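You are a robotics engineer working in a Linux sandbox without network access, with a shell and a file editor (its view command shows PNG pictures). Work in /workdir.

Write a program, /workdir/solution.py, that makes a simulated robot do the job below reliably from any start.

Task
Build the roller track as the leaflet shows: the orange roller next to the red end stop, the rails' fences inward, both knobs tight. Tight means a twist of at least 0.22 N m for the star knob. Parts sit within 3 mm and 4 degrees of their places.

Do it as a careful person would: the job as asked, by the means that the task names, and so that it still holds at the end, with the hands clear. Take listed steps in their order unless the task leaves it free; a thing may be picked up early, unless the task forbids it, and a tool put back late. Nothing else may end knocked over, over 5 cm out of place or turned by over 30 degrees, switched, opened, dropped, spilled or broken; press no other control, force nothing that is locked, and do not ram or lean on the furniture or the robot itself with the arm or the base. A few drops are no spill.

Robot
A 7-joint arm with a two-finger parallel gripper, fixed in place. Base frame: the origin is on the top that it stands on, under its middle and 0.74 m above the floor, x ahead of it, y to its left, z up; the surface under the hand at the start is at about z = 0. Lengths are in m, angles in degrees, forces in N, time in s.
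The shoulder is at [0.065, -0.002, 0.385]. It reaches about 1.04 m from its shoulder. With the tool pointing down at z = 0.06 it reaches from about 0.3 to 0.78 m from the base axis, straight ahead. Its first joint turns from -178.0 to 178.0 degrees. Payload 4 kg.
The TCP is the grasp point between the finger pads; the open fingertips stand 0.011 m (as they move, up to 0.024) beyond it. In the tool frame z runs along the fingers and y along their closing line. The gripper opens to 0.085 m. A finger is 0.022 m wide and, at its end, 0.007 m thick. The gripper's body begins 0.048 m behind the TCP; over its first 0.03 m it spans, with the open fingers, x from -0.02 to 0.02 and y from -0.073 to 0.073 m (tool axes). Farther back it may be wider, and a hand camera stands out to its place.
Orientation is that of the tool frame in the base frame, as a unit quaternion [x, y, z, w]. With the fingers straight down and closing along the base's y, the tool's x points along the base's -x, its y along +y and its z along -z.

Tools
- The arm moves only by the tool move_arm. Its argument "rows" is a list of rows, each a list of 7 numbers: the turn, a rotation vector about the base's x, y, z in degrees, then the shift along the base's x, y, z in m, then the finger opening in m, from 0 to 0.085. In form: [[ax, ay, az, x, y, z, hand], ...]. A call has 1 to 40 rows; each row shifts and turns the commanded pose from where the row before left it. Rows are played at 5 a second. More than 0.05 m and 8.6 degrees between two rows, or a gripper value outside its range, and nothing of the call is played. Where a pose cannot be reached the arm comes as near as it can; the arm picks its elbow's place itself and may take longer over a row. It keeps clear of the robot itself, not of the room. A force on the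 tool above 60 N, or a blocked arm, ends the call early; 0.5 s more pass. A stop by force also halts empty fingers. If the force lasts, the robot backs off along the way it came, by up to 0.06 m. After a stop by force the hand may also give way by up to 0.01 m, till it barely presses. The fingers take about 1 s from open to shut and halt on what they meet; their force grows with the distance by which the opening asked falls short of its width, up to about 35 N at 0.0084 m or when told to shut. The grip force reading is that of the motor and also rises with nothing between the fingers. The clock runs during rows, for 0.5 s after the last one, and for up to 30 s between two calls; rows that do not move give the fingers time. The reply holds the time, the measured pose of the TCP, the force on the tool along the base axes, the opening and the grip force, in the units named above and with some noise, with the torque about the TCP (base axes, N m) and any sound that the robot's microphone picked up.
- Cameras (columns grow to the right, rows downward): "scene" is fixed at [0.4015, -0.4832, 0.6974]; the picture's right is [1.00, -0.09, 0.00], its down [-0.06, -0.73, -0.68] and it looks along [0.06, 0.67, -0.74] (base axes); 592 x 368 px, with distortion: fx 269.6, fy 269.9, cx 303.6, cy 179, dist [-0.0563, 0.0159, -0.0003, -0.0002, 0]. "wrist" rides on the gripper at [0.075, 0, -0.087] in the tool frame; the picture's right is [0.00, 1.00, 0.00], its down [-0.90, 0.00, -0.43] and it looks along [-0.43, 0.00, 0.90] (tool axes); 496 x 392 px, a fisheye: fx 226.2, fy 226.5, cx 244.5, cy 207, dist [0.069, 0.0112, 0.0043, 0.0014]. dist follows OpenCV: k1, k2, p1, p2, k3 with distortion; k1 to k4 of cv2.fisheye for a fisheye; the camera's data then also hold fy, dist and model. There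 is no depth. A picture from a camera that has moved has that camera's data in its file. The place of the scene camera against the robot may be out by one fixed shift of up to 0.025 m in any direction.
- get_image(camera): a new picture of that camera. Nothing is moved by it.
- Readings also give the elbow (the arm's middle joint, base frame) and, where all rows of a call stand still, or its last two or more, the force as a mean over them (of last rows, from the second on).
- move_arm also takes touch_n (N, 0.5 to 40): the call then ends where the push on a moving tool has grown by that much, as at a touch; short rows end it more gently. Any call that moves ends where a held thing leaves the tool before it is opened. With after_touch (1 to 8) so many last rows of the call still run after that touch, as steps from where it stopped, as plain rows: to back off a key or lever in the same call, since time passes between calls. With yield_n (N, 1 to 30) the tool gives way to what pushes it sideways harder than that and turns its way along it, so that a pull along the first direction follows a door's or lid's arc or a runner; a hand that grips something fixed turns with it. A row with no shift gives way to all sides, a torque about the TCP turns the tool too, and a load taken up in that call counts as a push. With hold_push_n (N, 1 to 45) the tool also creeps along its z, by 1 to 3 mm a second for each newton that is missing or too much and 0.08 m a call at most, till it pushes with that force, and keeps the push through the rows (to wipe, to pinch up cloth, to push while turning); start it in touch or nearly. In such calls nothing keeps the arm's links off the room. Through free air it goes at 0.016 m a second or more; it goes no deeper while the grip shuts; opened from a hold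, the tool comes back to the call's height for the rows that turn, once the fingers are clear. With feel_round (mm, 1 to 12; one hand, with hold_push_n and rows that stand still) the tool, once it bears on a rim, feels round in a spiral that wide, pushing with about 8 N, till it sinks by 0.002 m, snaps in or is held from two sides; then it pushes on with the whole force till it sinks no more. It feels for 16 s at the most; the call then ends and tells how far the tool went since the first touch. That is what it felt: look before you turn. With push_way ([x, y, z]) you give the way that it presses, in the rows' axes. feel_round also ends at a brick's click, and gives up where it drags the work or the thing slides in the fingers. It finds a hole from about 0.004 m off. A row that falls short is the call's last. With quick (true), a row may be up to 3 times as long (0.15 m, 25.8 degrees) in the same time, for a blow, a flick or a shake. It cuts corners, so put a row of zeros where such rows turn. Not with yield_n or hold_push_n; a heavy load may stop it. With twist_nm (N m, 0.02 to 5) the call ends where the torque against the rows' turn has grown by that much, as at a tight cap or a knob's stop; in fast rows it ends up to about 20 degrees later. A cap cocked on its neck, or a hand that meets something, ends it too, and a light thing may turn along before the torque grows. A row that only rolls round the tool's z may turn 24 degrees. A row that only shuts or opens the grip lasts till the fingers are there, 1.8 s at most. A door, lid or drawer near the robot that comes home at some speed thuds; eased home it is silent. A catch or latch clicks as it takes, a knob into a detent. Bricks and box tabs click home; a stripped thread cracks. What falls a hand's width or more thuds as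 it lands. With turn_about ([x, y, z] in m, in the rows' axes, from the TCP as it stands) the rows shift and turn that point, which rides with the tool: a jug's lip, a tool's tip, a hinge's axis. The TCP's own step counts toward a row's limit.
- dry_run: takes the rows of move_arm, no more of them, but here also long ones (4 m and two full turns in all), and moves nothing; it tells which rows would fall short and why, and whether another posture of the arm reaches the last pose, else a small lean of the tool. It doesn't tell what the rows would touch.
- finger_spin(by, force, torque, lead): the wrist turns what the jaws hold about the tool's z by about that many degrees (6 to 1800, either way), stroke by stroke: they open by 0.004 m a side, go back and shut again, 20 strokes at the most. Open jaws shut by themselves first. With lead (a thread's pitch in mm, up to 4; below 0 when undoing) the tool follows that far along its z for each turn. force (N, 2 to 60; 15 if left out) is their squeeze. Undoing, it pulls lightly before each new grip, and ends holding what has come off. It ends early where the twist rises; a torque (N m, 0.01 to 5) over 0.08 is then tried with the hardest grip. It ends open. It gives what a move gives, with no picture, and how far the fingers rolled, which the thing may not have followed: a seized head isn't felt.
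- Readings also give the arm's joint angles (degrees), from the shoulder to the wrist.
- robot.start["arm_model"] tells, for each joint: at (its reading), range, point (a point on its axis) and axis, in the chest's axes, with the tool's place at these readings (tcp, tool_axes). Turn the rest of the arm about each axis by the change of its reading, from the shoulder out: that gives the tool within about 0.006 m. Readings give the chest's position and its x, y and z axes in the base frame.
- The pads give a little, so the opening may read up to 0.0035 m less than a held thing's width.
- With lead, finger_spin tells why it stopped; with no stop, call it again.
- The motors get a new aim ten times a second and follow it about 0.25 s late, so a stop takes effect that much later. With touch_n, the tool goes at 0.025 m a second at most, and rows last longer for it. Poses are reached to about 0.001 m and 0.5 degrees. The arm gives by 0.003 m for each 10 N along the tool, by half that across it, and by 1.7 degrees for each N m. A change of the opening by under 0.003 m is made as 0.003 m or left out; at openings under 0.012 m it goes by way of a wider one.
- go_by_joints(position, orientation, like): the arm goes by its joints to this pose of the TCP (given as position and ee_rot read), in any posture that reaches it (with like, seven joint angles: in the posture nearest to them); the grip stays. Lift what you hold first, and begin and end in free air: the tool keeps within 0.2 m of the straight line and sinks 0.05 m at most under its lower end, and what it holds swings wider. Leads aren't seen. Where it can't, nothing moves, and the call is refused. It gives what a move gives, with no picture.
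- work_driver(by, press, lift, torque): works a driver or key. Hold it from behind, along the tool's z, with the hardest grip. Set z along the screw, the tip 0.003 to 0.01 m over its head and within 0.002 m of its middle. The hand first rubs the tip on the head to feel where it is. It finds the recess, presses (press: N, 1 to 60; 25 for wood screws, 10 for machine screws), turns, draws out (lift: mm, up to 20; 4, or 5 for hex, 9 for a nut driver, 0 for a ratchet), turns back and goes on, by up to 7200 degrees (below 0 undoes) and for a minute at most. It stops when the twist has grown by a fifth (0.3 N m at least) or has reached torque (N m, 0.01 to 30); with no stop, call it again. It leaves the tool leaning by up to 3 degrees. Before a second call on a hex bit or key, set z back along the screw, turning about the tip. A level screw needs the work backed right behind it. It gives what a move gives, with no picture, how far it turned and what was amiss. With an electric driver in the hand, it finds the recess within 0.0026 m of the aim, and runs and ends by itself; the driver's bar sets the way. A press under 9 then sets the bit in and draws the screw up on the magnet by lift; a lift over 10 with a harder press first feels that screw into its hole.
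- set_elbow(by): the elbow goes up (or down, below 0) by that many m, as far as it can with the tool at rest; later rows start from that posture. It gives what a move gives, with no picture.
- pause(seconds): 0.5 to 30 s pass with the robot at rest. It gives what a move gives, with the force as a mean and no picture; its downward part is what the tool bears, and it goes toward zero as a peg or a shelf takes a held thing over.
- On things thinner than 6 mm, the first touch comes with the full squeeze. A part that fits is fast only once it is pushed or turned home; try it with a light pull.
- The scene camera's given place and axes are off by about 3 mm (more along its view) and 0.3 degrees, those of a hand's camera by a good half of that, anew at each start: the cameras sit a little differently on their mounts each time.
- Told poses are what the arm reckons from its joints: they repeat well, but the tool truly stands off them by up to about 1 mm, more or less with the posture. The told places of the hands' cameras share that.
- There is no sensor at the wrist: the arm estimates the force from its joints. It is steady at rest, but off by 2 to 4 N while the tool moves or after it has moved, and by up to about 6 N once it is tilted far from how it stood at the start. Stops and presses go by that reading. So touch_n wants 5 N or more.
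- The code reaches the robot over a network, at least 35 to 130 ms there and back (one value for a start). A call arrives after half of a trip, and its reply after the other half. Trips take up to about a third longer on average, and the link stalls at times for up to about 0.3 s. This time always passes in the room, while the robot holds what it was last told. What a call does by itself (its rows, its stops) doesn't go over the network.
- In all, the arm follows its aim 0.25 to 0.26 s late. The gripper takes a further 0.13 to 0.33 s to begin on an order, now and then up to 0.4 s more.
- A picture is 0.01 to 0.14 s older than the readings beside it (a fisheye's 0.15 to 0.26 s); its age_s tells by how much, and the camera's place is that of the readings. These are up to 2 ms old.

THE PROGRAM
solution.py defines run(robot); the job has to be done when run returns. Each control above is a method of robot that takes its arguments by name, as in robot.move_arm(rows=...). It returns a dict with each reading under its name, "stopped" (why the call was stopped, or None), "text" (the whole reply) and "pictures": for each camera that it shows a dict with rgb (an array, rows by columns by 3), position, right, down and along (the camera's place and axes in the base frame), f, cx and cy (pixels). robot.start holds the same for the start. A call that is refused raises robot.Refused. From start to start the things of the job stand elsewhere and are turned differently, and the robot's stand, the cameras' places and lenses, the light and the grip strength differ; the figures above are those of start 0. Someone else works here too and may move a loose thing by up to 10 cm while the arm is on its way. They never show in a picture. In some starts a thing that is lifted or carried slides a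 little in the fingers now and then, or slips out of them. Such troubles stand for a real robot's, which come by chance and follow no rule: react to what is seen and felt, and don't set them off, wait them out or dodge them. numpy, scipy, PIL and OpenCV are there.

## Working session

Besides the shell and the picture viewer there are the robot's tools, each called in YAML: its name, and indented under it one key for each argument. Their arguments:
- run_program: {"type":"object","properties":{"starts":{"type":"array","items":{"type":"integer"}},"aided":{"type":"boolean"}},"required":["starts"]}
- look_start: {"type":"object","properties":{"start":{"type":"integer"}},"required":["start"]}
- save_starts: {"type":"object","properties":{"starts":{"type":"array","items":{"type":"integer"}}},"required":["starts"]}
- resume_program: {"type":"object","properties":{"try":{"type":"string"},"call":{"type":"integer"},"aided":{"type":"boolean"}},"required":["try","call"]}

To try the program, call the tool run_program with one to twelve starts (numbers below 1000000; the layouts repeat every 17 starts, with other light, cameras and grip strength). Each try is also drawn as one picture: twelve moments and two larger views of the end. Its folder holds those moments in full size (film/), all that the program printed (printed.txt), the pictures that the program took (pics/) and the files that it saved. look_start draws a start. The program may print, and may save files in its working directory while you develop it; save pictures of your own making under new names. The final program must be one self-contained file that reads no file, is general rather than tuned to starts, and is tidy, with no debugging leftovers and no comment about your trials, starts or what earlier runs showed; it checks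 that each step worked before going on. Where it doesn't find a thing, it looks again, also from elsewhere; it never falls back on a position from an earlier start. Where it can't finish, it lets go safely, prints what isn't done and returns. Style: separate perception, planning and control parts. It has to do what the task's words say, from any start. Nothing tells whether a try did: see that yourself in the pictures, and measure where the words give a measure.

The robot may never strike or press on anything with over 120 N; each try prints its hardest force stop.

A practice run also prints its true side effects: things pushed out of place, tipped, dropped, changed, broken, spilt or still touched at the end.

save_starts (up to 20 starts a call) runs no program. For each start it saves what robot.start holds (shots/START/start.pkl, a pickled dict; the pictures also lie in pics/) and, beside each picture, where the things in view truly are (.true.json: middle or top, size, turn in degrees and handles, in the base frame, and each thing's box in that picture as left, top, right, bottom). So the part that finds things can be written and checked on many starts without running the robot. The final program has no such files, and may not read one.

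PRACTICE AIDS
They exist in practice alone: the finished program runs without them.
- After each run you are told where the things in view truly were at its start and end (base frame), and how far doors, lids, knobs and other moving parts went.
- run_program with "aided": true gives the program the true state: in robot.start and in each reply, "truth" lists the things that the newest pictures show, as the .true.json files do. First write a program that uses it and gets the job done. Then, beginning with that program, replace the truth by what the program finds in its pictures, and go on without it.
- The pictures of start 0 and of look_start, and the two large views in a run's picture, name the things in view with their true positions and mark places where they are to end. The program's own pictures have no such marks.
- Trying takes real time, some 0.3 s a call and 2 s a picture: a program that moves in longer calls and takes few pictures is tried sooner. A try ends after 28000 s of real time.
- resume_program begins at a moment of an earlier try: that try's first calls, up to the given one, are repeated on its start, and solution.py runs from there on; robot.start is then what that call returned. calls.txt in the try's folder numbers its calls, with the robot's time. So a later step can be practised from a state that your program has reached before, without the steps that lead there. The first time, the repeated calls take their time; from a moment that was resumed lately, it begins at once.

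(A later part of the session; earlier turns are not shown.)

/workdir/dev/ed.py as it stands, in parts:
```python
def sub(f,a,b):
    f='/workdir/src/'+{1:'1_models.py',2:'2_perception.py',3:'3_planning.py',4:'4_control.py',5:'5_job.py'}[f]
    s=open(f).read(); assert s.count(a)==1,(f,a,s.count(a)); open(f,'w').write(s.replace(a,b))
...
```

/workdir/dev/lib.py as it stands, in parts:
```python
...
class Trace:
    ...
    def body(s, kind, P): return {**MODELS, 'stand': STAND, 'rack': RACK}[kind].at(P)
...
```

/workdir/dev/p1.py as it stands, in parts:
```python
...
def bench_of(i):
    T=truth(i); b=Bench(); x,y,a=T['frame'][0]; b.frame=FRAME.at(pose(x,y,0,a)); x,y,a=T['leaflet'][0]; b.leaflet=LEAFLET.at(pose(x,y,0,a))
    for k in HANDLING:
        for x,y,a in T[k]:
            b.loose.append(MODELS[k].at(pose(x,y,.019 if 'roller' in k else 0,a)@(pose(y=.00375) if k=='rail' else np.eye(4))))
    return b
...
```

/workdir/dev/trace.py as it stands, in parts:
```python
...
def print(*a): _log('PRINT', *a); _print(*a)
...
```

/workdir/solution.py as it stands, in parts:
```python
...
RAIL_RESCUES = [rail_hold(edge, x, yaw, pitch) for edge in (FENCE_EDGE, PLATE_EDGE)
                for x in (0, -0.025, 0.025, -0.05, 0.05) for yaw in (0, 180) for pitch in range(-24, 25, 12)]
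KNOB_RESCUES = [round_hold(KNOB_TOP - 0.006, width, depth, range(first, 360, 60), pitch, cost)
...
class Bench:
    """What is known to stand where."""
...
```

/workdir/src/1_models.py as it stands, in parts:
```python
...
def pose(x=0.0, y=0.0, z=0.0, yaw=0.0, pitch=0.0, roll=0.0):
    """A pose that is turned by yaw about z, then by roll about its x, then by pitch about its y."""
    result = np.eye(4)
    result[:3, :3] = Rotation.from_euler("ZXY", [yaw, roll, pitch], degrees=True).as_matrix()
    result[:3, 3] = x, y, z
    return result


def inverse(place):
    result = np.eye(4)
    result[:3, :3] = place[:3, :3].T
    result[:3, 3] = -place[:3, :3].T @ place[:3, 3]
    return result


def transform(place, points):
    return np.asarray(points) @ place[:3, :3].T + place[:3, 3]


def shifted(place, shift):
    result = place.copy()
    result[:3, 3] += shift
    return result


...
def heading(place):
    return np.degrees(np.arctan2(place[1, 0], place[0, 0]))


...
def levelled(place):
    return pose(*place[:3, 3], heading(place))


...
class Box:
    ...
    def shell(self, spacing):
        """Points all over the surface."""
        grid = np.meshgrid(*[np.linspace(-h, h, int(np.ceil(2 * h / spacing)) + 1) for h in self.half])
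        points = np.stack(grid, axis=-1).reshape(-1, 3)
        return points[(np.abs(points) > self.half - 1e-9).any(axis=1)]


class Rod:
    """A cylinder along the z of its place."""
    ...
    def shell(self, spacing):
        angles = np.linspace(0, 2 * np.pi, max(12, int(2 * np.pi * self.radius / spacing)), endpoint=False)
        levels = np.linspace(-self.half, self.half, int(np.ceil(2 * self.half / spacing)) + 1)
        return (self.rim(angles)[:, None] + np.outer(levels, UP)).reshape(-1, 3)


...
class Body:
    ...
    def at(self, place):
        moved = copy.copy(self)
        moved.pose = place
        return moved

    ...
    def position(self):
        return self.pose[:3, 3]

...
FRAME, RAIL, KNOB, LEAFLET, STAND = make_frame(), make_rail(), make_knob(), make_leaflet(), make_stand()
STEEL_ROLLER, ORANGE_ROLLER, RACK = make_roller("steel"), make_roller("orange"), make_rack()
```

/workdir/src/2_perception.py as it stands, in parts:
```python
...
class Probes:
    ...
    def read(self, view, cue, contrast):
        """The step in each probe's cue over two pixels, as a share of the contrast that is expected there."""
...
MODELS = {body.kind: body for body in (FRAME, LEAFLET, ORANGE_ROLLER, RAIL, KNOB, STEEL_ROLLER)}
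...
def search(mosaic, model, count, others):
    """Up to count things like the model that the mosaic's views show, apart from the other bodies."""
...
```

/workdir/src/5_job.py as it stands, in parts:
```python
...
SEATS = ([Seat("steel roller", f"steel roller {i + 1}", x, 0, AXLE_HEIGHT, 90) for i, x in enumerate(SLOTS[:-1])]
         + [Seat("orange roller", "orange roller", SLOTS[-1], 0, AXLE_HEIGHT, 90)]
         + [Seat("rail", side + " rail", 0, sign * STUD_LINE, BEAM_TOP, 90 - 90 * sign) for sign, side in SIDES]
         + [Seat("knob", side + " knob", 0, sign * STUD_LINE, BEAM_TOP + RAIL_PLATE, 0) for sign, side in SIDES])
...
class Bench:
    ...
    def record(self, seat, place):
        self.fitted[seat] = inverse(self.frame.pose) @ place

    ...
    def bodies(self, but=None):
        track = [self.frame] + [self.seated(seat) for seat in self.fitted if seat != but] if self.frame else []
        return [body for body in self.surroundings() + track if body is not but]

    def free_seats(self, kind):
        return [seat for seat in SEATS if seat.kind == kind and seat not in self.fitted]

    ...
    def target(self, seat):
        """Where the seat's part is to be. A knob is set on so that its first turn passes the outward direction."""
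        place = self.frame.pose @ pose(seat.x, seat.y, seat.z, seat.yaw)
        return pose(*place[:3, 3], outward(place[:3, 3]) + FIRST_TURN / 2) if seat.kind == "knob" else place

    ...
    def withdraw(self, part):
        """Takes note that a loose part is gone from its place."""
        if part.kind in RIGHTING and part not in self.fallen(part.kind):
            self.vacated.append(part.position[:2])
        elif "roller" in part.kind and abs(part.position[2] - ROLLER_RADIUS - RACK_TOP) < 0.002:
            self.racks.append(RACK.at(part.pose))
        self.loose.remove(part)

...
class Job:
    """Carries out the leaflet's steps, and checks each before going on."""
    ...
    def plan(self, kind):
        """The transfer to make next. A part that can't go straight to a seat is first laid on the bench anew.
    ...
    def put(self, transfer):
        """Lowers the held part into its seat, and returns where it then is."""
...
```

View /workdir/m1.png

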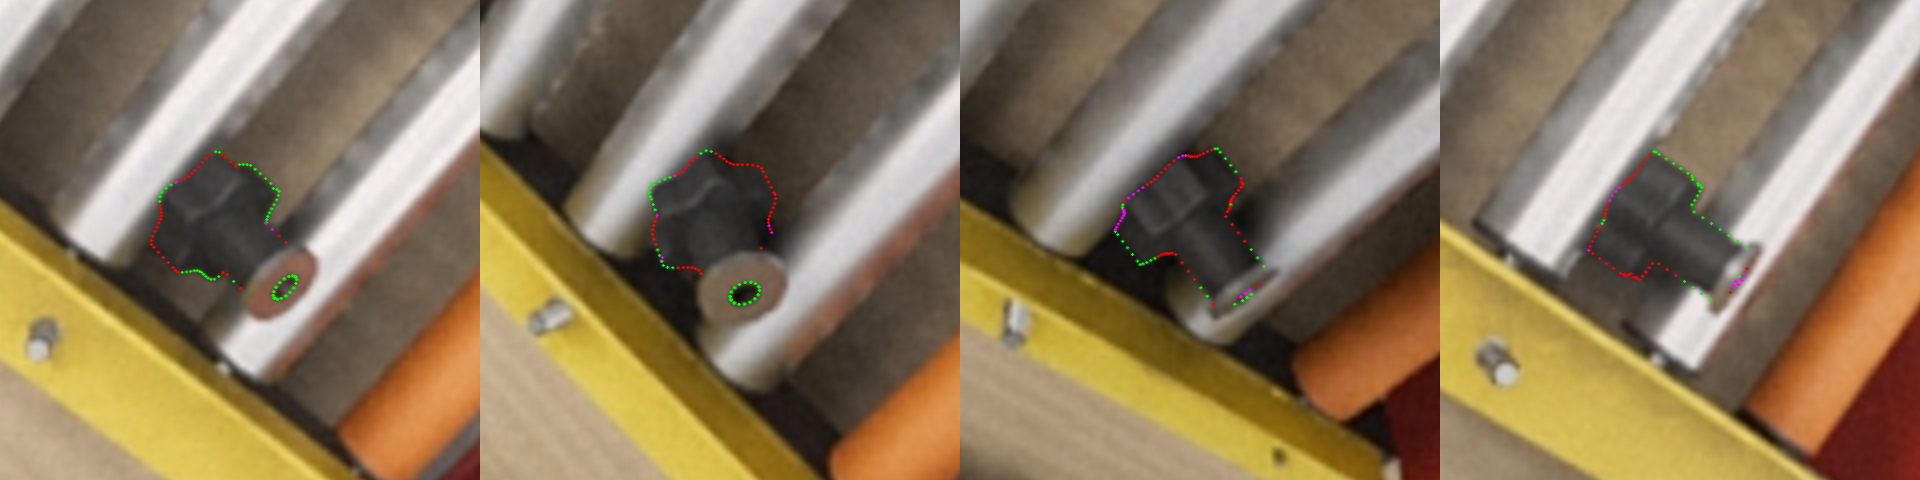

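```bash
cd /workdir && cat > dev/m1.py <<'E'
exec(open('/workdir/dev/lib.py').read())
import re
for f in sorted(glob.glob('runs/0*/trace.txt')):
    L=open(f).read().split('\n'); st=[(i,eval(re.search(r'\[.*\]',l.split(' lacks')[0]).group(0))) for i,l in enumerate(L) if l.startswith('    stock')]
    for i,l in enumerate(L):
        if 'not where it was seen' in l and 'PRINT' in l:
            if any('slipped' in x or 'DROP' in x for x in L[:i]): break
            a=[s for j,s in st if j<i]; b=[s for j,s in st if j>i]
            if not a or not b: break
            a,b=a[-1],b[0]
            for p in b:
                if p[0] in('rail','knob') and p[3]<.01 and not any(q[0]==p[0] and np.hypot(q[1]-p[1],q[2]-p[2])<.008 for q in a):
                    M={**MODELS,'rack':RACK}; body=M[p[0]].at(pose(*p[1:])); pts=transform(body.pose,body.shell(.004))
                    others=[M[q[0]].at(pose(*q[1:])) for q in b if q is not p]+[M[q[0]].at(pose(*q[1:])) for q in a if q[0] in ('rail','knob') and not any(np.hypot(q[1]-r[1],q[2]-r[2])<.008 for r in b)][:0]
                    from scipy.spatial import cKDTree
                    d=sorted((round(cKDTree(transform(o.pose,o.shell(.004))[:,:2]).query(pts[:,:2])[0].min()*1000),o.kind) for o in others+[STAND])
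                    print(f.split('/')[1],p,'was',[q[1:] for q in a if q[0]==p[0] and not any(np.hypot(q[1]-r[1],q[2]-r[2])<.008 for r in b)],d[:2])
            break
E
python3 dev/m1.py; sed -n 160,175p runs/029_start33/trace.txt | cut -c1-200; tail -5 runs/029_start33/calls.txt; cat dev/resume.py
```

```text
#142 211.5 _tr.travel.follow 12  [0.39, -0.1908, 0.3205] y-30.1 p-15.2 r0.0 F [-0.8, -1.0, -0.2] T [0.0, -0.2, 0.1] g 0.0851 0.1 J [-26, 6, 4, 119, -1, 39, 1] miss [ 0.8 -1.1  0.6 -0.  -0.2  0. ]
#143 212.6 _ad.survey.shoot.rest 0  [0.39, -0.1907, 0.3204] y-30.1 p-15.2 r0.0 F [-0.8, -1.0, -0.1] T [0.01, -0.2, 0.11] g 0.0851 0.0 J [-26, 6, 4, 119, -1, 39, 1]
#145 215.8 _tr.travel.follow 13  [0.4344, 0.0671, 0.3193] y9.9 p-15.0 r-0.0 F [-0.4, -1.9, 1.0] T [0.21, -0.04, 0.08] g 0.0851 0.1 J [-2, 6, -14, 119, 3, 39, -3] miss [ 0.3  0.8 -0.6 -0.   0.1  0. ]
#146 216.9 _ad.survey.shoot.rest 0  [0.4345, 0.0667, 0.3195] y9.8 p-15.0 r-0.0 F [-0.3, -2.0, 1.1] T [0.22, -0.03, 0.09] g 0.0851 0.0 J [-3, 6, -14, 119, 3, 39, -3]
#148 220.0 _tr.travel.follow 12  [0.3033, 0.2913, 0.3209] y50.0 p-15.2 r0.0 F [1.3, -0.8, 1.1] T [0.18, 0.17, 0.09] g 0.0851 0.0 J [17, 8, -36, 119, 8, 39, -8] miss [-0.7 -0.   1.   0.1 -0.1  0.1]
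#149 221.1 _ad.survey.shoot.rest 0  [0.3035, 0.291, 0.3211] y49.9 p-15.2 r0.0 F [1.4, -0.8, 1.0] T [0.18, 0.16, 0.09] g 0.0851 0.0 J [17, 8, -36, 119, 8, 39, -8]
#151 224.3 _tr.travel.follow 13  [0.0598, 0.3797, 0.3194] y90.2 p-15.0 r-0.1 F [-1.0, 1.5, 1.0] T [-0.22, -0.13, -0.15] g 0.0851 0.0 J [45, 11, -51, 118, 15, 40, -15] miss [ 0.2 -0.3 -0.5 -0.  -0.1  0
#152 225.4 _ad.survey.shoot.rest 0  [0.0602, 0.3797, 0.3194] y90.0 p-15.1 r-0.2 F [-1.0, 1.6, 0.9] T [-0.23, -0.13, -0.15] g 0.0851 0.1 J [45, 11, -51, 118, 15, 40, -15]
    stock 10.9s [('leaflet', 0.531, 0.11, 0.0, -6), ('rack', 0.331, 0.362, 0.019, 0), ('rack', 0.33, 0.418, 0.019, 0), ('rack', 0.33, 0.586, 0.019, 0), ('rack', 0.33, 0.474, 0.019, 0), ('rack', 0.33, 
    RIGHT 0s [349. -60.  13.] tilt 0 z [ 0. -0.  1.] x [-1.   -0.06  0.  ]
PRINT Setback: the hand can't get at the rail
#154 251.0 _bu.let_go 1  [0.0602, 0.3797, 0.3194] y90.0 p-15.1 r-0.2 F [-0.9, 1.6, 1.0] T [-0.24, -0.11, -0.14] g 0.0851 0.0 J [45, 11, -51, 118, 15, 40, -15] miss [0. 0. 0. 0. 0. 0.]
#155 251.7 let_go 1  [0.0602, 0.3797, 0.3194] y90.0 p-15.1 r-0.2 F [-0.9, 1.6, 1.0] T [-0.24, -0.12, -0.15] g 0.0851 0.1 J [45, 11, -51, 118, 15, 40, -15] miss [0. 0. 0. 0. 0. 0.]
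PRINT Not done: left rail not fitted, right knob not fitted, left knob not fitted
real time 438.6912181377411 cpu 52.377158919
151 224.3 s move_arm
152 225.4 s pause
153 225.5 s get_image
154 251.0 s move_arm
155 251.7 s move_arm

_bi = Bench.__init__
def _b2(self):
    _bi(self)
    for s in SEATS[:_DONE]: self.fitted[s] = pose(s.x, s.y, s.z, s.yaw)
Bench.__init__ = _b2Traceback (most recent call last):
  File "/workdir/dev/m1.py", line 4, in <module>
    L=open(f).read().split('\n'); st=[(i,eval(re.search(r'\[.*\]',l.split(' lacks')[0]).group(0))) for i,l in enumerate(L) if l.startswith('    stock')]
                                         ~~~~^^^^^^^^^^^^^^^^^^^^^^^^^^^^^^^^^^^^^^^^^^^^^^^^^^^^
  File "<string>", line 1
    [('frame', 0.332, 0.2, -0.0, -90), ('leaflet', 0.541, 0.239, -0.0, 4), ('orange roller', 0.333, 0.581, 0.02, 0), ('rail', 0.391, -0.119, -0.0, 0), ('rail', 0.284, -0.011, 0.0, -3), ('knob', 0.415, -0.284, 0.0, -17), ('knob', 0.332, -0.224, 0.0, 3), ('steel roller', 0.332, 0.413, 0.019, 0), ('steel roller', 0.332, 0.525, 0.019, 0), ('steel roller', 0.333, 0.637, 0.019, 0), ('steel roller', 0.332, 0.469, 0.019, 180)] missing []
                                                                                                                                                                                                                                                                                                                                                                                                                                       ^^^^^^^
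SyntaxError: invalid syntax
```

```bash
cd /workdir && sed -i "s/l.split(' lacks')\[0\]/l.split(' lacks')[0].split(' missing')[0]/" dev/m1.py && python3 dev/m1.py
```

```text
014_start15 ('rail', -0.054, -0.278, 0.0, -55) was [(0.034, -0.317, 0.0, -55)] [(40, 'stand'), (43, 'knob')]
014_start4 ('rail', 0.303, -0.024, 0.0, 14) was [(0.353, -0.038, 0.0, 15)] [(30, 'rail'), (44, 'stand')]
017_start204 ('rail', 0.455, -0.123, -0.0, 0) was [(0.391, -0.118, -0.0, 0)] [(61, 'knob'), (69, 'rail')]
018_start6 ('rail', 0.253, -0.424, 0.0, 0) was [(0.316, -0.387, -0.001, 0)] [(15, 'knob'), (56, 'rail')]
018_start6 ('knob', 0.217, -0.563, -0.0, -6) was [] [(100, 'rail'), (132, 'knob')]
018_start6 ('knob', 0.36, -0.479, -0.0, 7) was [] [(15, 'rail'), (129, 'rail')]
023_start254 ('rail', 0.231, -0.153, 0.0, -175) was [(0.321, -0.144, 0.0, -3), (0.277, -0.08, 0.0, -175)] [(10, 'stand'), (94, 'knob')]
026_start262 ('rail', 0.469, -0.194, 0.0, 18) was [(0.378, -0.22, 0.0, 17)] [(60, 'knob'), (60, 'rail')]
026_start263 ('knob', 0.419, -0.178, 0.0, 32) was [(0.395, -0.116, 0.0, 35)] [(129, 'knob'), (212, 'leaflet')]
029_start20 ('knob', 0.161, -0.299, 0.0, 20) was [(0.146, -0.219, 0.0, 31)] [(157, 'stand'), (172, 'knob')]
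029_start33 ('rail', 0.35, -0.063, 0.0, -176) was [(0.32, -0.145, 0.0, -2), (0.275, -0.082, 0.0, -175)] [(21, 'leaflet'), (32, 'frame')]
```

```bash
cd /workdir && cat > dev/m2.py <<'E'
import sys; sys.path.insert(0,'dev')
src=open('dev/p1.py').read().split("if __name__")[0]; exec(src)
from scipy.spatial import cKDTree
rng=np.random.default_rng(int(sys.argv[2]) if len(sys.argv)>2 else 0); kind=sys.argv[1]; N=int(sys.argv[3]) if len(sys.argv)>3 else 10
bad=[]; tot=0; use=Counter()
for i in range(17):
    for n in range(N):
        b=bench_of(i)
        for s in SEATS[:5 if kind=='rail' else 7]:
            p=b.parts(s.kind)[0]; b.withdraw(p); b.fitted[s]=pose(s.x,s.y,s.z,s.yaw)
        parts=b.parts(kind); p=parts[n%2]; b.loose.remove(p)
        tree=cKDTree(np.vstack([transform(o.pose,o.shell(.005)) for o in b.bodies()[1:]]+[Rod(.1,(0,.01),'d').shell(.005)])[:,:2])
        for _ in range(200):
            a=rng.uniform(0,2*np.pi); d=rng.uniform(.06,.1); q=p.at(shifted(p.pose,[d*np.cos(a),d*np.sin(a),0]))
            gap=tree.query(transform(q.pose,q.shell(.005))[:,:2])[0].min()
            if gap>.015: break
        b.loose.append(q); j=Job.__new__(Job); j.bench=b; tot+=1; steps=[]
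        for _ in range(6):
            if not b.free_seats(kind): break
            tr=j.plan(kind)
            if tr is None: steps.append('NONE'); break
            b.withdraw(tr.part)
            if tr.seat: b.record(tr.seat,b.target(tr.seat)); steps.append('seat')
            else:
                P=tr.put@inverse(tr.grasp); P=levelled(P); P[2,3]=0; b.loose.append(tr.part.at(P)); steps.append('relay%.2f'%abs(tr.grasp[0,3]))
        use[tuple(steps)]+=1
        if b.free_seats(kind): print(i,n,np.round(q.position[:2],3),round(heading(q.pose)),'gap %.0f'%(gap*1000),steps,flush=True); bad.append((i,n,q.pose))
print(len(bad),'of',tot,use)
E
(time python3 dev/m2.py rail 0 16) > /tmp/a.txt 2>&1 & (time python3 dev/m2.py knob 0 10) > /tmp/b.txt 2>&1; wait; cat /tmp/a.txt /tmp/b.txt
```

```text
11 8 [ 0.25 -0.09] -179 gap 18 ['seat', 'NONE']
11 10 [ 0.37 -0.1 ] -179 gap 20 ['seat', 'NONE']
11 14 [ 0.25 -0.09] -179 gap 19 ['seat', 'NONE']
16 0 [ 0.35 -0.06] -175 gap 26 ['seat', 'NONE']
16 2 [ 0.35 -0.05] -175 gap 23 ['seat', 'NONE']
16 4 [ 0.35 -0.07] -175 gap 21 ['seat', 'NONE']
16 6 [ 0.33 -0.06] -175 gap 29 ['seat', 'NONE']
16 8 [ 0.35 -0.07] -175 gap 24 ['seat', 'NONE']
16 10 [ 0.35 -0.06] -175 gap 25 ['seat', 'NONE']
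16 14 [ 0.36 -0.05] -175 gap 19 ['seat', 'NONE']
10 of 272 Counter({('seat', 'seat'): 261, ('seat', 'NONE'): 10, ('seat', 'relay0.04', 'seat'): 1})

real	9m9.458s
user	9m6.615s
sys	0m0.156s
0 of 170 Counter({('seat', 'seat'): 169, ('seat', 'relay0.01', 'seat'): 1})

real	3m9.985s
user	3m7.676s
sys	0m0.255s
```

```bash
cd /workdir && cp -r src old/src_029 && python3 - <<'E'
exec(open('/workdir/dev/ed.py').read())
sub(3,"for x in (0, -0.025, 0.025, -0.05, 0.05) for yaw","for x in (0, -0.025, 0.025, -0.05, 0.05, -0.13, 0.13) for yaw")
E
cat dev/ed.py; (cat src/[1-5]*.py dev/trace.py dev/resume.py; cat <<'E'
_DONE = 6
_b3 = Bench.__init__
def _b4(self): _b3(self); self.vacated.append(np.array([0.32, -0.145]))
Bench.__init__ = _b4
del SEATS[7:]
E
) > solution.py
```

```text
def sub(f,a,b):
    f='/workdir/src/'+{1:'1_models.py',2:'2_perception.py',3:'3_planning.py',4:'4_control.py',5:'5_job.py'}[f]
    s=open(f).read(); assert s.count(a)==1,(f,a,s.count(a)); open(f,'w').write(s.replace(a,b))
def between(f,a,z,b):
    f='/workdir/src/'+{1:'1_models.py',2:'2_perception.py',3:'3_planning.py',4:'4_control.py',5:'5_job.py'}[f]
    s=open(f).read(); assert s.count(a)==1,(f,a,s.count(a)); i=s.index(a); j=s.index(z,i+len(a)) if z else len(s); open(f,'w').write(s[:i]+b+s[j:])
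```

resume_program:
  try: "029_start33"
  call: 153

```text
start 33: the program ran to its end; ended at 549 s after 141 calls; force stops 0; side effects: none; picture: runs/030_start33/film.png
truly, at the start (base frame, m): steel roller middle [0.33, 0.587, 0.019], turned -90.0 degrees; steel roller middle [0.33, 0.363, 0.019], turned -90.0 degrees; steel roller middle [0.33, 0.475, 0.019], turned -90.0 degrees; steel roller middle [0.33, 0.419, 0.019], turned -90.0 degrees; brake roller middle [0.33, 0.531, 0.019], turned -90.0 degrees; guide rail middle [0.275, -0.077, 0.013], turned -175.0 degrees; guide rail middle [0.32, -0.148, 0.013], turned -3.0 degrees; star knob middle [0.231, -0.304, 0.02], turned 112.0 degrees; star knob middle [0.436, -0.244, 0.02], turned 29.0 degrees; leaflet middle [0.626, 0.1, 0.133], turned -96.0 degrees; track frame middle [0.33, 0.15, 0.039], turned -90.0 degrees
truly, at the end (base frame, m): steel roller middle [0.33, 0.158, 0.038], turned -90.0 degrees; steel roller middle [0.33, 0.269, 0.038], turned -90.0 degrees; steel roller middle [0.33, 0.102, 0.038], turned -90.0 degrees; steel roller middle [0.33, 0.214, 0.038], turned -90.0 degrees; brake roller middle [0.331, 0.046, 0.038], turned -90.0 degrees; guide rail middle [0.429, 0.15, 0.059], turned -90.0 degrees; guide rail middle [0.231, 0.15, 0.059], turned 90.0 degrees; star knob middle [0.231, -0.304, 0.02], turned 112.0 degrees; star knob middle [0.436, -0.246, 0.02], turned 29.0 degrees; track frame middle [0.33, 0.15, 0.039], turned -90.0 degrees; leaflet middle [0.626, 0.1, 0.133], turned -96.0 degrees
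Setback: the fingers did not shut on the rail
The roller track is built.
```

```bash
cd /workdir && grep -v "rest 0" runs/030_start33/trace.txt | cut -c1-250 | sed -n 8,100p | grep -v "survey\|stock"
```

```text
#16 273.9 approach.travel.follow 26  [0.4533, -0.0349, 0.134] y3.3 p-11.9 r-0.3 F [-0.3, 1.0, 0.5] T [-0.24, -0.15, -0.08] g 0.0216 0.0 J [-9, 33, -4, 128, 5, 6, 5] miss [-0.   0.1 -0.4 -0.3  0.  -0.4]
    fit18 v10 ranked.settle rail s0.72 n120 moved [-0.21 -1.88  0.44  0.01  0.   -0.08] at [349.2 -60.9   0.4] -176.4
    fit19 v10 refit.settle rail s0.75 n120 moved [-0.07  0.01  0.34  0.01  0.    0.01] at [349.3 -60.9   0.8] -176.4
#19 276.3 take.follow 2  [0.4679, -0.0326, 0.0711] y3.9 p-11.8 r-0.2 F [-0.7, -1.4, 0.7] T [0.28, -0.11, 0.0] g 0.0216 0.0 J [-7, 44, -2, 126, 5, -2, 4] miss [ 0.7 -0.1 -0.4 -0.1  0.1  0.3]
    fit20 v11 ranked.settle rail s0.98 n59 moved [ 0.25  0.32  0.17  0.01  0.01 -0.16] at [349.1 -61.2   1. ] -176.6
#22 279.5 take.feel_to 1 ['touch_n'] [0.4745, -0.0328, 0.0376] y3.3 p-12.3 r-0.0 F [-0.9, 1.0, 2.8] T [-0.08, 0.01, -0.06] g 0.0216 0.1 J [-7, 50, -1, 124, 5, -7, 4] miss [ 0.1 -0.2  0.1  0.1 -0.3 -0.2]
#23 280.9 take.set_opening 1  [0.4745, -0.0329, 0.0375] y3.4 p-12.3 r-0.1 F [-0.8, 0.9, 2.7] T [-0.12, 0.01, 0.0] g 0.0029 29.2 J [-7, 50, -1, 124, 5, -7, 4] miss [ 0.1 -0.3 -0.  -0.  -0.3 -0.1]
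#24 282.2 take.follow 3  [0.4744, -0.0327, 0.0829] y3.3 p-12.5 r-0.0 F [-0.6, 1.0, -0.6] T [-0.09, -0.31, -0.09] g 0.0029 29.7 J [-8, 43, -3, 125, 5, 0, 4] miss [-0.1  0.2  0.4  0.1 -0.2 -0.1]
#25 284.2 set_down.travel.follow 7  [0.4421, -0.1882, 0.0714] y-29.1 p-12.4 r-0.3 F [-2.0, 4.4, 12.5] T [-0.45, -0.41, -0.03] g 0.004 30.3 J [-24, 45, 1, 123, -1, -1, -2] miss [ 1.1  0.2  4.8 -0.4 -0.2 -0. ]
#26 285.6 set_down.feel_to 1 ['touch_n'] [0.4429, -0.1883, 0.0678] y-29.2 p-11.9 r-0.7 F [-1.2, 1.3, 11.9] T [-0.08, 0.1, -0.01] g 0.0049 31.3 J [-23, 45, 2, 123, -1, 0, -2] stopped in row 1: touch miss [ 1.9  0.1 32.2 -0.5  0.4 -0.1]
#27 287.3 set_down.release.set_opening 1  [0.4432, -0.1885, 0.0674] y-29.2 p-11.9 r-0.9 F [-0.7, -0.2, 2.1] T [0.05, -0.19, 0.0] g 0.014 0.2 J [-23, 45, 2, 122, -1, 0, -2] miss [ 0.3 -0.2 -0.4 -0.2  0.2 -0. ]
#28 288.1 set_down.release.follow 1  [0.4341, -0.1843, 0.101] y-29.1 p-11.8 r-0.1 F [-0.2, 0.9, 0.6] T [-0.02, -0.1, 0.01] g 0.014 0.1 J [-24, 39, 1, 124, -1, 3, -1] miss [-2.2 -0.3 -5.5  0.7 -0.3  0.1]
#44 335.7 look_round.travel.follow 34  [0.3044, -0.1046, 0.1692] y-23.0 p-1.1 r0.1 F [-1.7, 0.1, 0.0] T [0.02, -0.3, 0.19] g 0.0851 0.0 J [-21, 21, 3, 139, -4, 18, 5] miss [ 0.1 -0.1 -0.1  0.1 -0.2  0.1]
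#47 339.9 look_round.travel.follow 12  [0.2801, -0.1674, 0.1552] y-23.2 p0.1 r25.0 F [-1.7, -1.1, 2.6] T [0.07, -0.03, -0.1] g 0.0851 0.0 J [-75, 36, -21, 127, -15, 33, 47] miss [ 0.4  0.2  0.1 -0.1  0.2  0. ]
#50 344.0 look_round.travel.follow 12  [0.3709, -0.1333, 0.1672] y-23.6 p25.0 r-0.3 F [-0.4, -0.2, 1.0] T [-0.07, -0.03, 0.12] g 0.0851 0.0 J [-25, 41, -3, 101, 2, 61, -2] miss [-0.2 -0.2 -0.2 -0.2  0.1 -0.4]
#53 348.3 look_round.travel.follow 12  [0.3329, -0.0429, 0.1552] y-23.0 p0.3 r-24.8 F [-0.7, -0.4, 3.3] T [0.16, -0.21, 0.1] g 0.0851 0.0 J [22, 34, 13, 128, 23, 35, -54] miss [0.1 0.4 0.2 0.3 0.2 0. ]
    HUNT0 rail [ 334. -117.   10.] 4 views 16s s0.87 n804 [ 342. -120.   19.] tilt 94 z [ 0.53  0.85 -0.06] x [-0.85  0.53  0.  ] OK
    RIGHT 0s [ 342. -120.   19.] tilt 94 z [ 0.53  0.85 -0.06] x [-0.85  0.53  0.  ] take [-21.09   0.31   0.05 -10.89   0.12  -3.69] put [-65.94   0.37   0.04  36.79  -0.    42.  ] w 0.003 0 -> [ 326. -135.   22.] tilt 48 z [0.36 0.65 0.67] x [-0.87
#56 370.1 approach.travel.follow 11  [0.3406, -0.1214, 0.1483] y-32.0 p0.0 r-3.7 F [0.5, -1.8, 4.5] T [0.18, -0.04, 0.03] g 0.0223 0.1 J [-20, 28, 0, 131, 11, 20, -22] miss [ 0.1  0.9  0.1 -0.  -0.  -0.1]
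    fit35 v21 ranked.settle rail s0.83 n147 moved [ 0.08 -0.6  -0.29 -0.01  0.03  0.22] at [ 334.9 -130.5   22.7] 148.0
    fit36 v21 refit.settle rail s0.85 n147 moved [-0.15 -0.08 -0.03 -0.01  0.03  0.09] at [ 335.  -130.6   22.6] 148.1
#59 372.4 take.follow 2  [0.3381, -0.1267, 0.0817] y-31.7 p0.6 r-3.7 F [1.0, -0.5, 2.2] T [0.05, 0.16, 0.02] g 0.0223 0.1 J [-19, 40, 2, 132, 13, 8, -23] miss [-0.2 -0.7 -0.4  0.1  0.2  0.2]
    fit37 v22 ranked.settle rail s0.65 n131 moved [-0.64 -0.15  0.46  0.    0.02  0.25] at [ 335.8 -130.5   22.4] 148.1
    fit38 v22 refit.settle rail s0.97 n116 moved [-9.81 13.73 -2.23 -0.03 -0.2  -2.15] at [ 343.6 -137.    36.2] 148.0
#62 375.4 take.feel_to 1 ['touch_n'] [0.3444, -0.1336, 0.0607] y-32.2 p-1.5 r-3.6 F [1.1, -1.7, 2.1] T [0.2, 0.13, 0.08] g 0.0223 0.0 J [-18, 44, 4, 133, 13, 1, -23] miss [-0.3  0.1 -0.2  0.   0.1 -0.1]
#63 376.8 take.set_opening 1  [0.3444, -0.1336, 0.062] y-32.2 p-1.4 r-3.5 F [-0.6, 0.1, 4.6] T [-0.02, -0.07, 0.03] g 0.0 24.6 J [-18, 44, 4, 133, 13, 1, -23] miss [-0.3  0.1  1.1  0.2  0.1 -0.1]
PRINT Setback: the fingers did not shut on the rail
#64 378.2 let_go.set_opening 1  [0.3443, -0.1336, 0.0609] y-32.2 p-1.4 r-3.5 F [-1.8, -0.1, 1.7] T [-0.01, -0.22, 0.12] g 0.014 0.1 J [-18, 44, 4, 132, 13, 1, -23] miss [-0.4  0.1 -0.   0.2  0.1 -0.1]
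#65 379.3 let_go 2  [0.3444, -0.1332, 0.1306] y-32.2 p-1.5 r-3.6 F [0.0, -0.2, 0.5] T [0.1, 0.0, 0.05] g 0.014 0.1 J [-20, 31, 1, 132, 12, 15, -22] miss [ 0.1  0.4 -0.3 -0.1 -0.1  0. ]
#81 431.2 look_round.travel.follow 28  [0.3002, -0.106, 0.1692] y-23.4 p-0.9 r0.4 F [-0.8, 0.0, 2.0] T [-0.11, -0.13, 0.1] g 0.0851 0.1 J [-27, 21, -3, 139, 3, 18, -2] miss [-0.6 -0.7 -0.6  0.4  0.1  0.3]
#84 435.4 look_round.travel.follow 12  [0.2758, -0.169, 0.1553] y-24.0 p0.1 r25.2 F [0.6, -0.2, 0.8] T [0.09, 0.05, -0.06] g 0.0851 0.1 J [-80, 37, -27, 127, -9, 32, 41] miss [-0.1 -0.3  0.2  0.2  0.  -0.3]
#87 439.5 look_round.travel.follow 12  [0.3682, -0.1344, 0.1681] y-23.6 p24.7 r-0.2 F [-0.1, -2.5, -1.3] T [0.14, -0.04, -0.11] g 0.0851 0.1 J [-29, 41, -8, 101, 6, 61, -6] miss [ 0.6  0.3  0.5 -0.4 -0.   0. ]
#90 443.7 look_round.travel.follow 12  [0.3303, -0.0445, 0.1544] y-23.5 p0.2 r-24.7 F [0.3, -0.3, 2.1] T [0.11, -0.22, 0.21] g 0.0851 0.1 J [17, 33, 5, 128, 28, 36, -61] miss [-0.1  0.  -0.9  0.3  0.   0.1]
    HUNT1 rail [ 331. -119.   10.] 4 views 12s s0.81 n1055 [ 342. -120.   18.] tilt 93 z [ 0.53  0.85 -0.05] x [-0.85  0.53  0.  ] OK
    RIGHT 0s [ 342. -120.   18.] tilt 93 z [ 0.53  0.85 -0.05] x [-0.85  0.53  0.  ] take [-21.87   0.31   0.05 -10.1    0.21  -2.92] put [-65.94   0.37   0.04  36.79  -0.    42.  ] w 0.003 0 -> [ 326. -135.   22.] tilt 48 z [0.36 0.65 0.67] x [-0.87
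#93 460.8 approach.travel.follow 11  [0.3396, -0.1235, 0.1473] y-32.0 p0.3 r-3.4 F [-1.3, 2.0, 1.6] T [-0.41, -0.23, 0.08] g 0.0216 0.0 J [-25, 29, -6, 131, 17, 21, -28] miss [-0.2 -0.1  0.3 -0.4  0.4 -0. ]
    fit67 v32 ranked.settle rail s0.84 n145 moved [-2.   -1.67  0.07  0.01  0.02  1.48] at [ 337.1 -131.1   20.5] 148.0
    fit68 v32 refit.settle rail s0.83 n144 moved [-0.6  -0.34  0.02  0.    0.02  0.39] at [ 337.6 -131.4   20.1] 148.0
#96 463.2 take.follow 2  [0.3402, -0.1281, 0.0798] y-32.0 p1.6 r-2.8 F [-1.5, 0.2, 3.3] T [-0.08, -0.28, 0.0] g 0.0216 0.0 J [-23, 41, -1, 131, 19, 10, -29] miss [-0.6 -0.1 -0.6  0.1 -0.1 -0.1]
    fit69 v33 ranked.settle rail s0.97 n116 moved [-7.64 13.12 -2.04 -0.03 -0.16 -2.59] at [ 343.2 -136.5   33.4] 147.9
#99 466.8 take.feel_to 1 ['touch_n'] [0.3452, -0.1329, 0.0581] y-32.1 p-1.0 r-2.6 F [-0.8, -1.7, 1.9] T [0.3, -0.11, 0.07] g 0.0216 0.0 J [-20, 45, 2, 132, 20, 2, -30] miss [ 1.   0.9 -0.2  0.3 -0.2  0. ]
#100 468.1 take.set_opening 1  [0.3453, -0.1329, 0.058] y-32.1 p-1.0 r-2.6 F [-1.0, -1.5, 1.8] T [0.32, -0.03, 0.12] g 0.0032 29.9 J [-20, 45, 2, 132, 20, 2, -30] miss [ 1.1  0.9 -0.3  0.3 -0.2  0. ]
#101 469.4 take.follow 3  [0.3458, -0.1331, 0.1029] y-32.2 p-1.0 r-2.5 F [-0.8, 1.0, -0.9] T [-0.15, -0.11, 0.05] g 0.0032 29.7 J [-23, 37, -1, 132, 19, 10, -28] miss [ 0.5 -0.2 -0.1  0.1 -0.  -0.1]
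#102 472.5 set_down.travel.follow 13  [0.3124, -0.1574, 0.0655] y-28.8 p-0.3 r42.2 F [0.9, 0.7, -0.2] T [-0.07, 0.16, -0.11] g 0.0029 29.5 J [-97, 71, -45, 118, 22, 30, 16] miss [ 0.1  1.1 -0.8  0.1 -0.3  0.2]
#103 474.4 set_down.feel_to 1 ['touch_n'] [0.3127, -0.1588, 0.0424] y-28.5 p-0.4 r42.2 F [-2.6, 0.3, 0.9] T [-0.18, -0.16, -0.44] g 0.0032 30.1 J [-96, 74, -43, 116, 23, 29, 17] stopped in row 1: touch miss [ 0.4 -0.3  7.1  0.1 -0.3  0.4]
#104 475.6 set_down.release.set_opening 1  [0.3127, -0.1588, 0.0424] y-29.4 p0.1 r41.8 F [0.1, 0.1, 1.3] T [-0.19, 0.16, -0.2] g 0.014 0.1 J [-96, 74, -43, 117, 23, 28, 16] miss [-0.  -0.  -0.  -0.2  0.5 -0.6]
#105 476.5 set_down.release.follow 1  [0.3, -0.1815, 0.0723] y-30.1 p0.4 r41.4 F [-2.7, -0.7, -0.4] T [0.01, -0.18, -0.37] g 0.014 0.0 J [-100, 70, -46, 116, 21, 35, 17] miss [ 0.3  0.6  0.1 -0.2  0.4 -0.5]
#121 521.1 approach.travel.follow 33  [0.3199, -0.124, 0.135] y-29.4 p0.1 r0.1 F [-0.3, -0.2, 0.3] T [-0.03, -0.01, -0.04] g 0.022 0.1 J [-53, 36, -37, 134, 55, 25, -60] miss [-0.5  0.3  0.1  0.2  0.1 -0.1]
    fit82 v39 ranked.settle rail s0.72 n214 moved [ 0.38 -2.55  0.33  0.05  0.02 -0.  ] at [ 311.1 -140.2    0.3] 150.7
    fit83 v39 refit.settle rail s0.74 n214 moved [ 0.03  0.01  0.17  0.05  0.03 -0.01] at [ 311.1 -140.2    0.5] 150.7
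#124 523.8 take.follow 2  [0.3213, -0.1216, 0.0697] y-29.4 p0.1 r0.2 F [0.1, -0.9, 2.3] T [-0.05, -0.14, -0.01] g 0.022 0.0 J [-33, 43, -10, 136, 84, 6, -88] miss [-0.   0.2 -0.8  0.3 -0.1 -0.1]
    fit84 v40 ranked.settle rail s0.93 n162 moved [-0.23 -0.08  0.53  0.05  0.05  0.22] at [ 311.3 -140.3    1. ] 150.9
#127 527.1 take.feel_to 1 ['touch_n'] [0.3215, -0.122, 0.0357] y-29.0 p-0.1 r-0.3 F [0.0, -0.5, 2.1] T [0.04, -0.13, -0.03] g 0.022 0.1 J [-44, 54, -26, 135, 106, 22, -108] miss [-0.1 -0.2 -0.2 -0.2  0.1  0.2]
#128 528.6 take.set_opening 1  [0.3215, -0.1219, 0.0358] y-29.0 p-0.2 r-0.3 F [0.6, -1.9, 1.8] T [0.24, 0.03, -0.05] g 0.0029 29.2 J [-44, 54, -26, 135, 106, 22, -108] miss [-0.1 -0.1 -0.1 -0.2  0.   0.2]
#129 530.0 take.follow 3  [0.3212, -0.122, 0.0813] y-28.5 p-0.3 r-0.4 F [0.8, -1.5, 0.7] T [0.22, -0.09, 0.06] g 0.0029 29.7 J [-41, 43, -22, 136, 82, 16, -86] miss [-0.3 -0.1  0.5 -0.1 -0.1  0.5]
#130 536.9 aim.travel.follow 29  [0.3663, 0.1484, 0.1314] y89.7 p-0.2 r-0.2 F [-0.7, 0.3, -0.6] T [-0.07, -0.19, 0.04] g 0.0029 29.0 J [-16, 55, -64, 125, 70, 51, -4] miss [-0.1 -0.2 -0.   0.  -0.2 -0.3]
    fit85 v41 aim.fit_held rail s0.85 n104 moved [ 0.61  0.11  0.06  0.44  0.02 -0.04] at [387.7 147.2  96.5] -90.4
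    fit86 v41 aim.fit_held rail s0.81 n106 moved [ 0.63  0.11  0.01  0.56 -0.04 -0.08] at [387.7 147.1  96.5] -90.4
    fit87 v41 aim.locate_frame frame s0.75 n473 moved [-0.47 -0.85 -0.4   0.12 -0.09  0.21] at [329.6 149.1  -0.4] -89.8
#133 540.1 put.lay_rail.follow 3  [0.4108, 0.1514, 0.112] y90.6 p-0.1 r0.4 F [1.3, -0.4, -0.4] T [0.07, 0.12, 0.07] g 0.0029 29.4 J [-15, 59, -61, 117, 70, 53, 3] miss [-0.1  0.9 -1.   0.1 -0.1  0.4]
#134 540.9 put.lay_rail.follow 1  [0.4106, 0.1501, 0.1024] y90.2 p-0.0 r0.5 F [0.0, -0.1, 2.8] T [0.0, -0.12, 0.04] g 0.0029 29.3 J [-15, 60, -60, 117, 71, 52, 2] miss [-0.3 -0.4  0.4  0.   0.  -0.1]
#135 542.4 put.lay_rail.feel_to 1 ['touch_n'] [0.4118, 0.1507, 0.0816] y90.2 p-0.0 r0.3 F [-0.6, 0.1, 4.1] T [-0.21, -0.2, -0.17] g 0.0029 29.2 J [-14, 62, -58, 117, 75, 51, 0] miss [ 0.9  0.2  1.6  0.  -0.2 -0.1]
#136 543.5 release.set_opening 1  [0.4113, 0.1507, 0.0804] y90.2 p0.2 r0.9 F [-2.9, -0.9, 2.1] T [-0.01, -0.21, -0.09] g 0.0137 0.1 J [-14, 63, -58, 117, 74, 51, 0] miss [ 0.4  0.2  0.4 -0.2  0.4 -0.1]
#137 544.5 release.follow 1  [0.4134, 0.1506, 0.121] y90.0 p0.4 r1.1 F [0.4, -0.6, -0.4] T [0.12, 0.05, 0.09] g 0.014 0.2 J [-15, 58, -62, 116, 67, 55, 5] miss [ 1.5 -0.2  0.6 -0.2  0.2 -0.2]
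#138 545.9 check_seated.follow 1  [0.413, 0.1509, 0.1356] y90.0 p0.4 r0.9 F [1.5, -0.1, 1.0] T [-0.08, 0.17, 0.12] g 0.0851 0.2 J [-16, 57, -64, 115, 65, 56, 6] miss [-0.7  0.2 -0.4 -0.  -0.2  0. ]
    fit88 v42 inspect.locate_frame frame s0.61 n516 moved [ 0.51  0.19 -0.43  0.1  -0.01  0.01] at [329.8 148.6  -0.4] -89.8
    fit89 v42 check_seated.inspect rail s0.63 n218 moved [ 0.77 -0.23  1.08  0.62  0.07  0.01] at [432.4 149.   47.3] -89.9
#141 548.9 let_go 2  [0.4127, 0.1513, 0.2007] y90.0 p0.3 r0.8 F [0.2, 1.1, 0.3] T [-0.21, -0.05, 0.0] g 0.0851 0.1 J [-20, 51, -72, 112, 56, 63, 12] miss [-0.2  0.3  0.6  0.1 -0.1 -0. ]
PRINT The roller track is built.
real time 404.0929002761841 cpu 112.71970902
```

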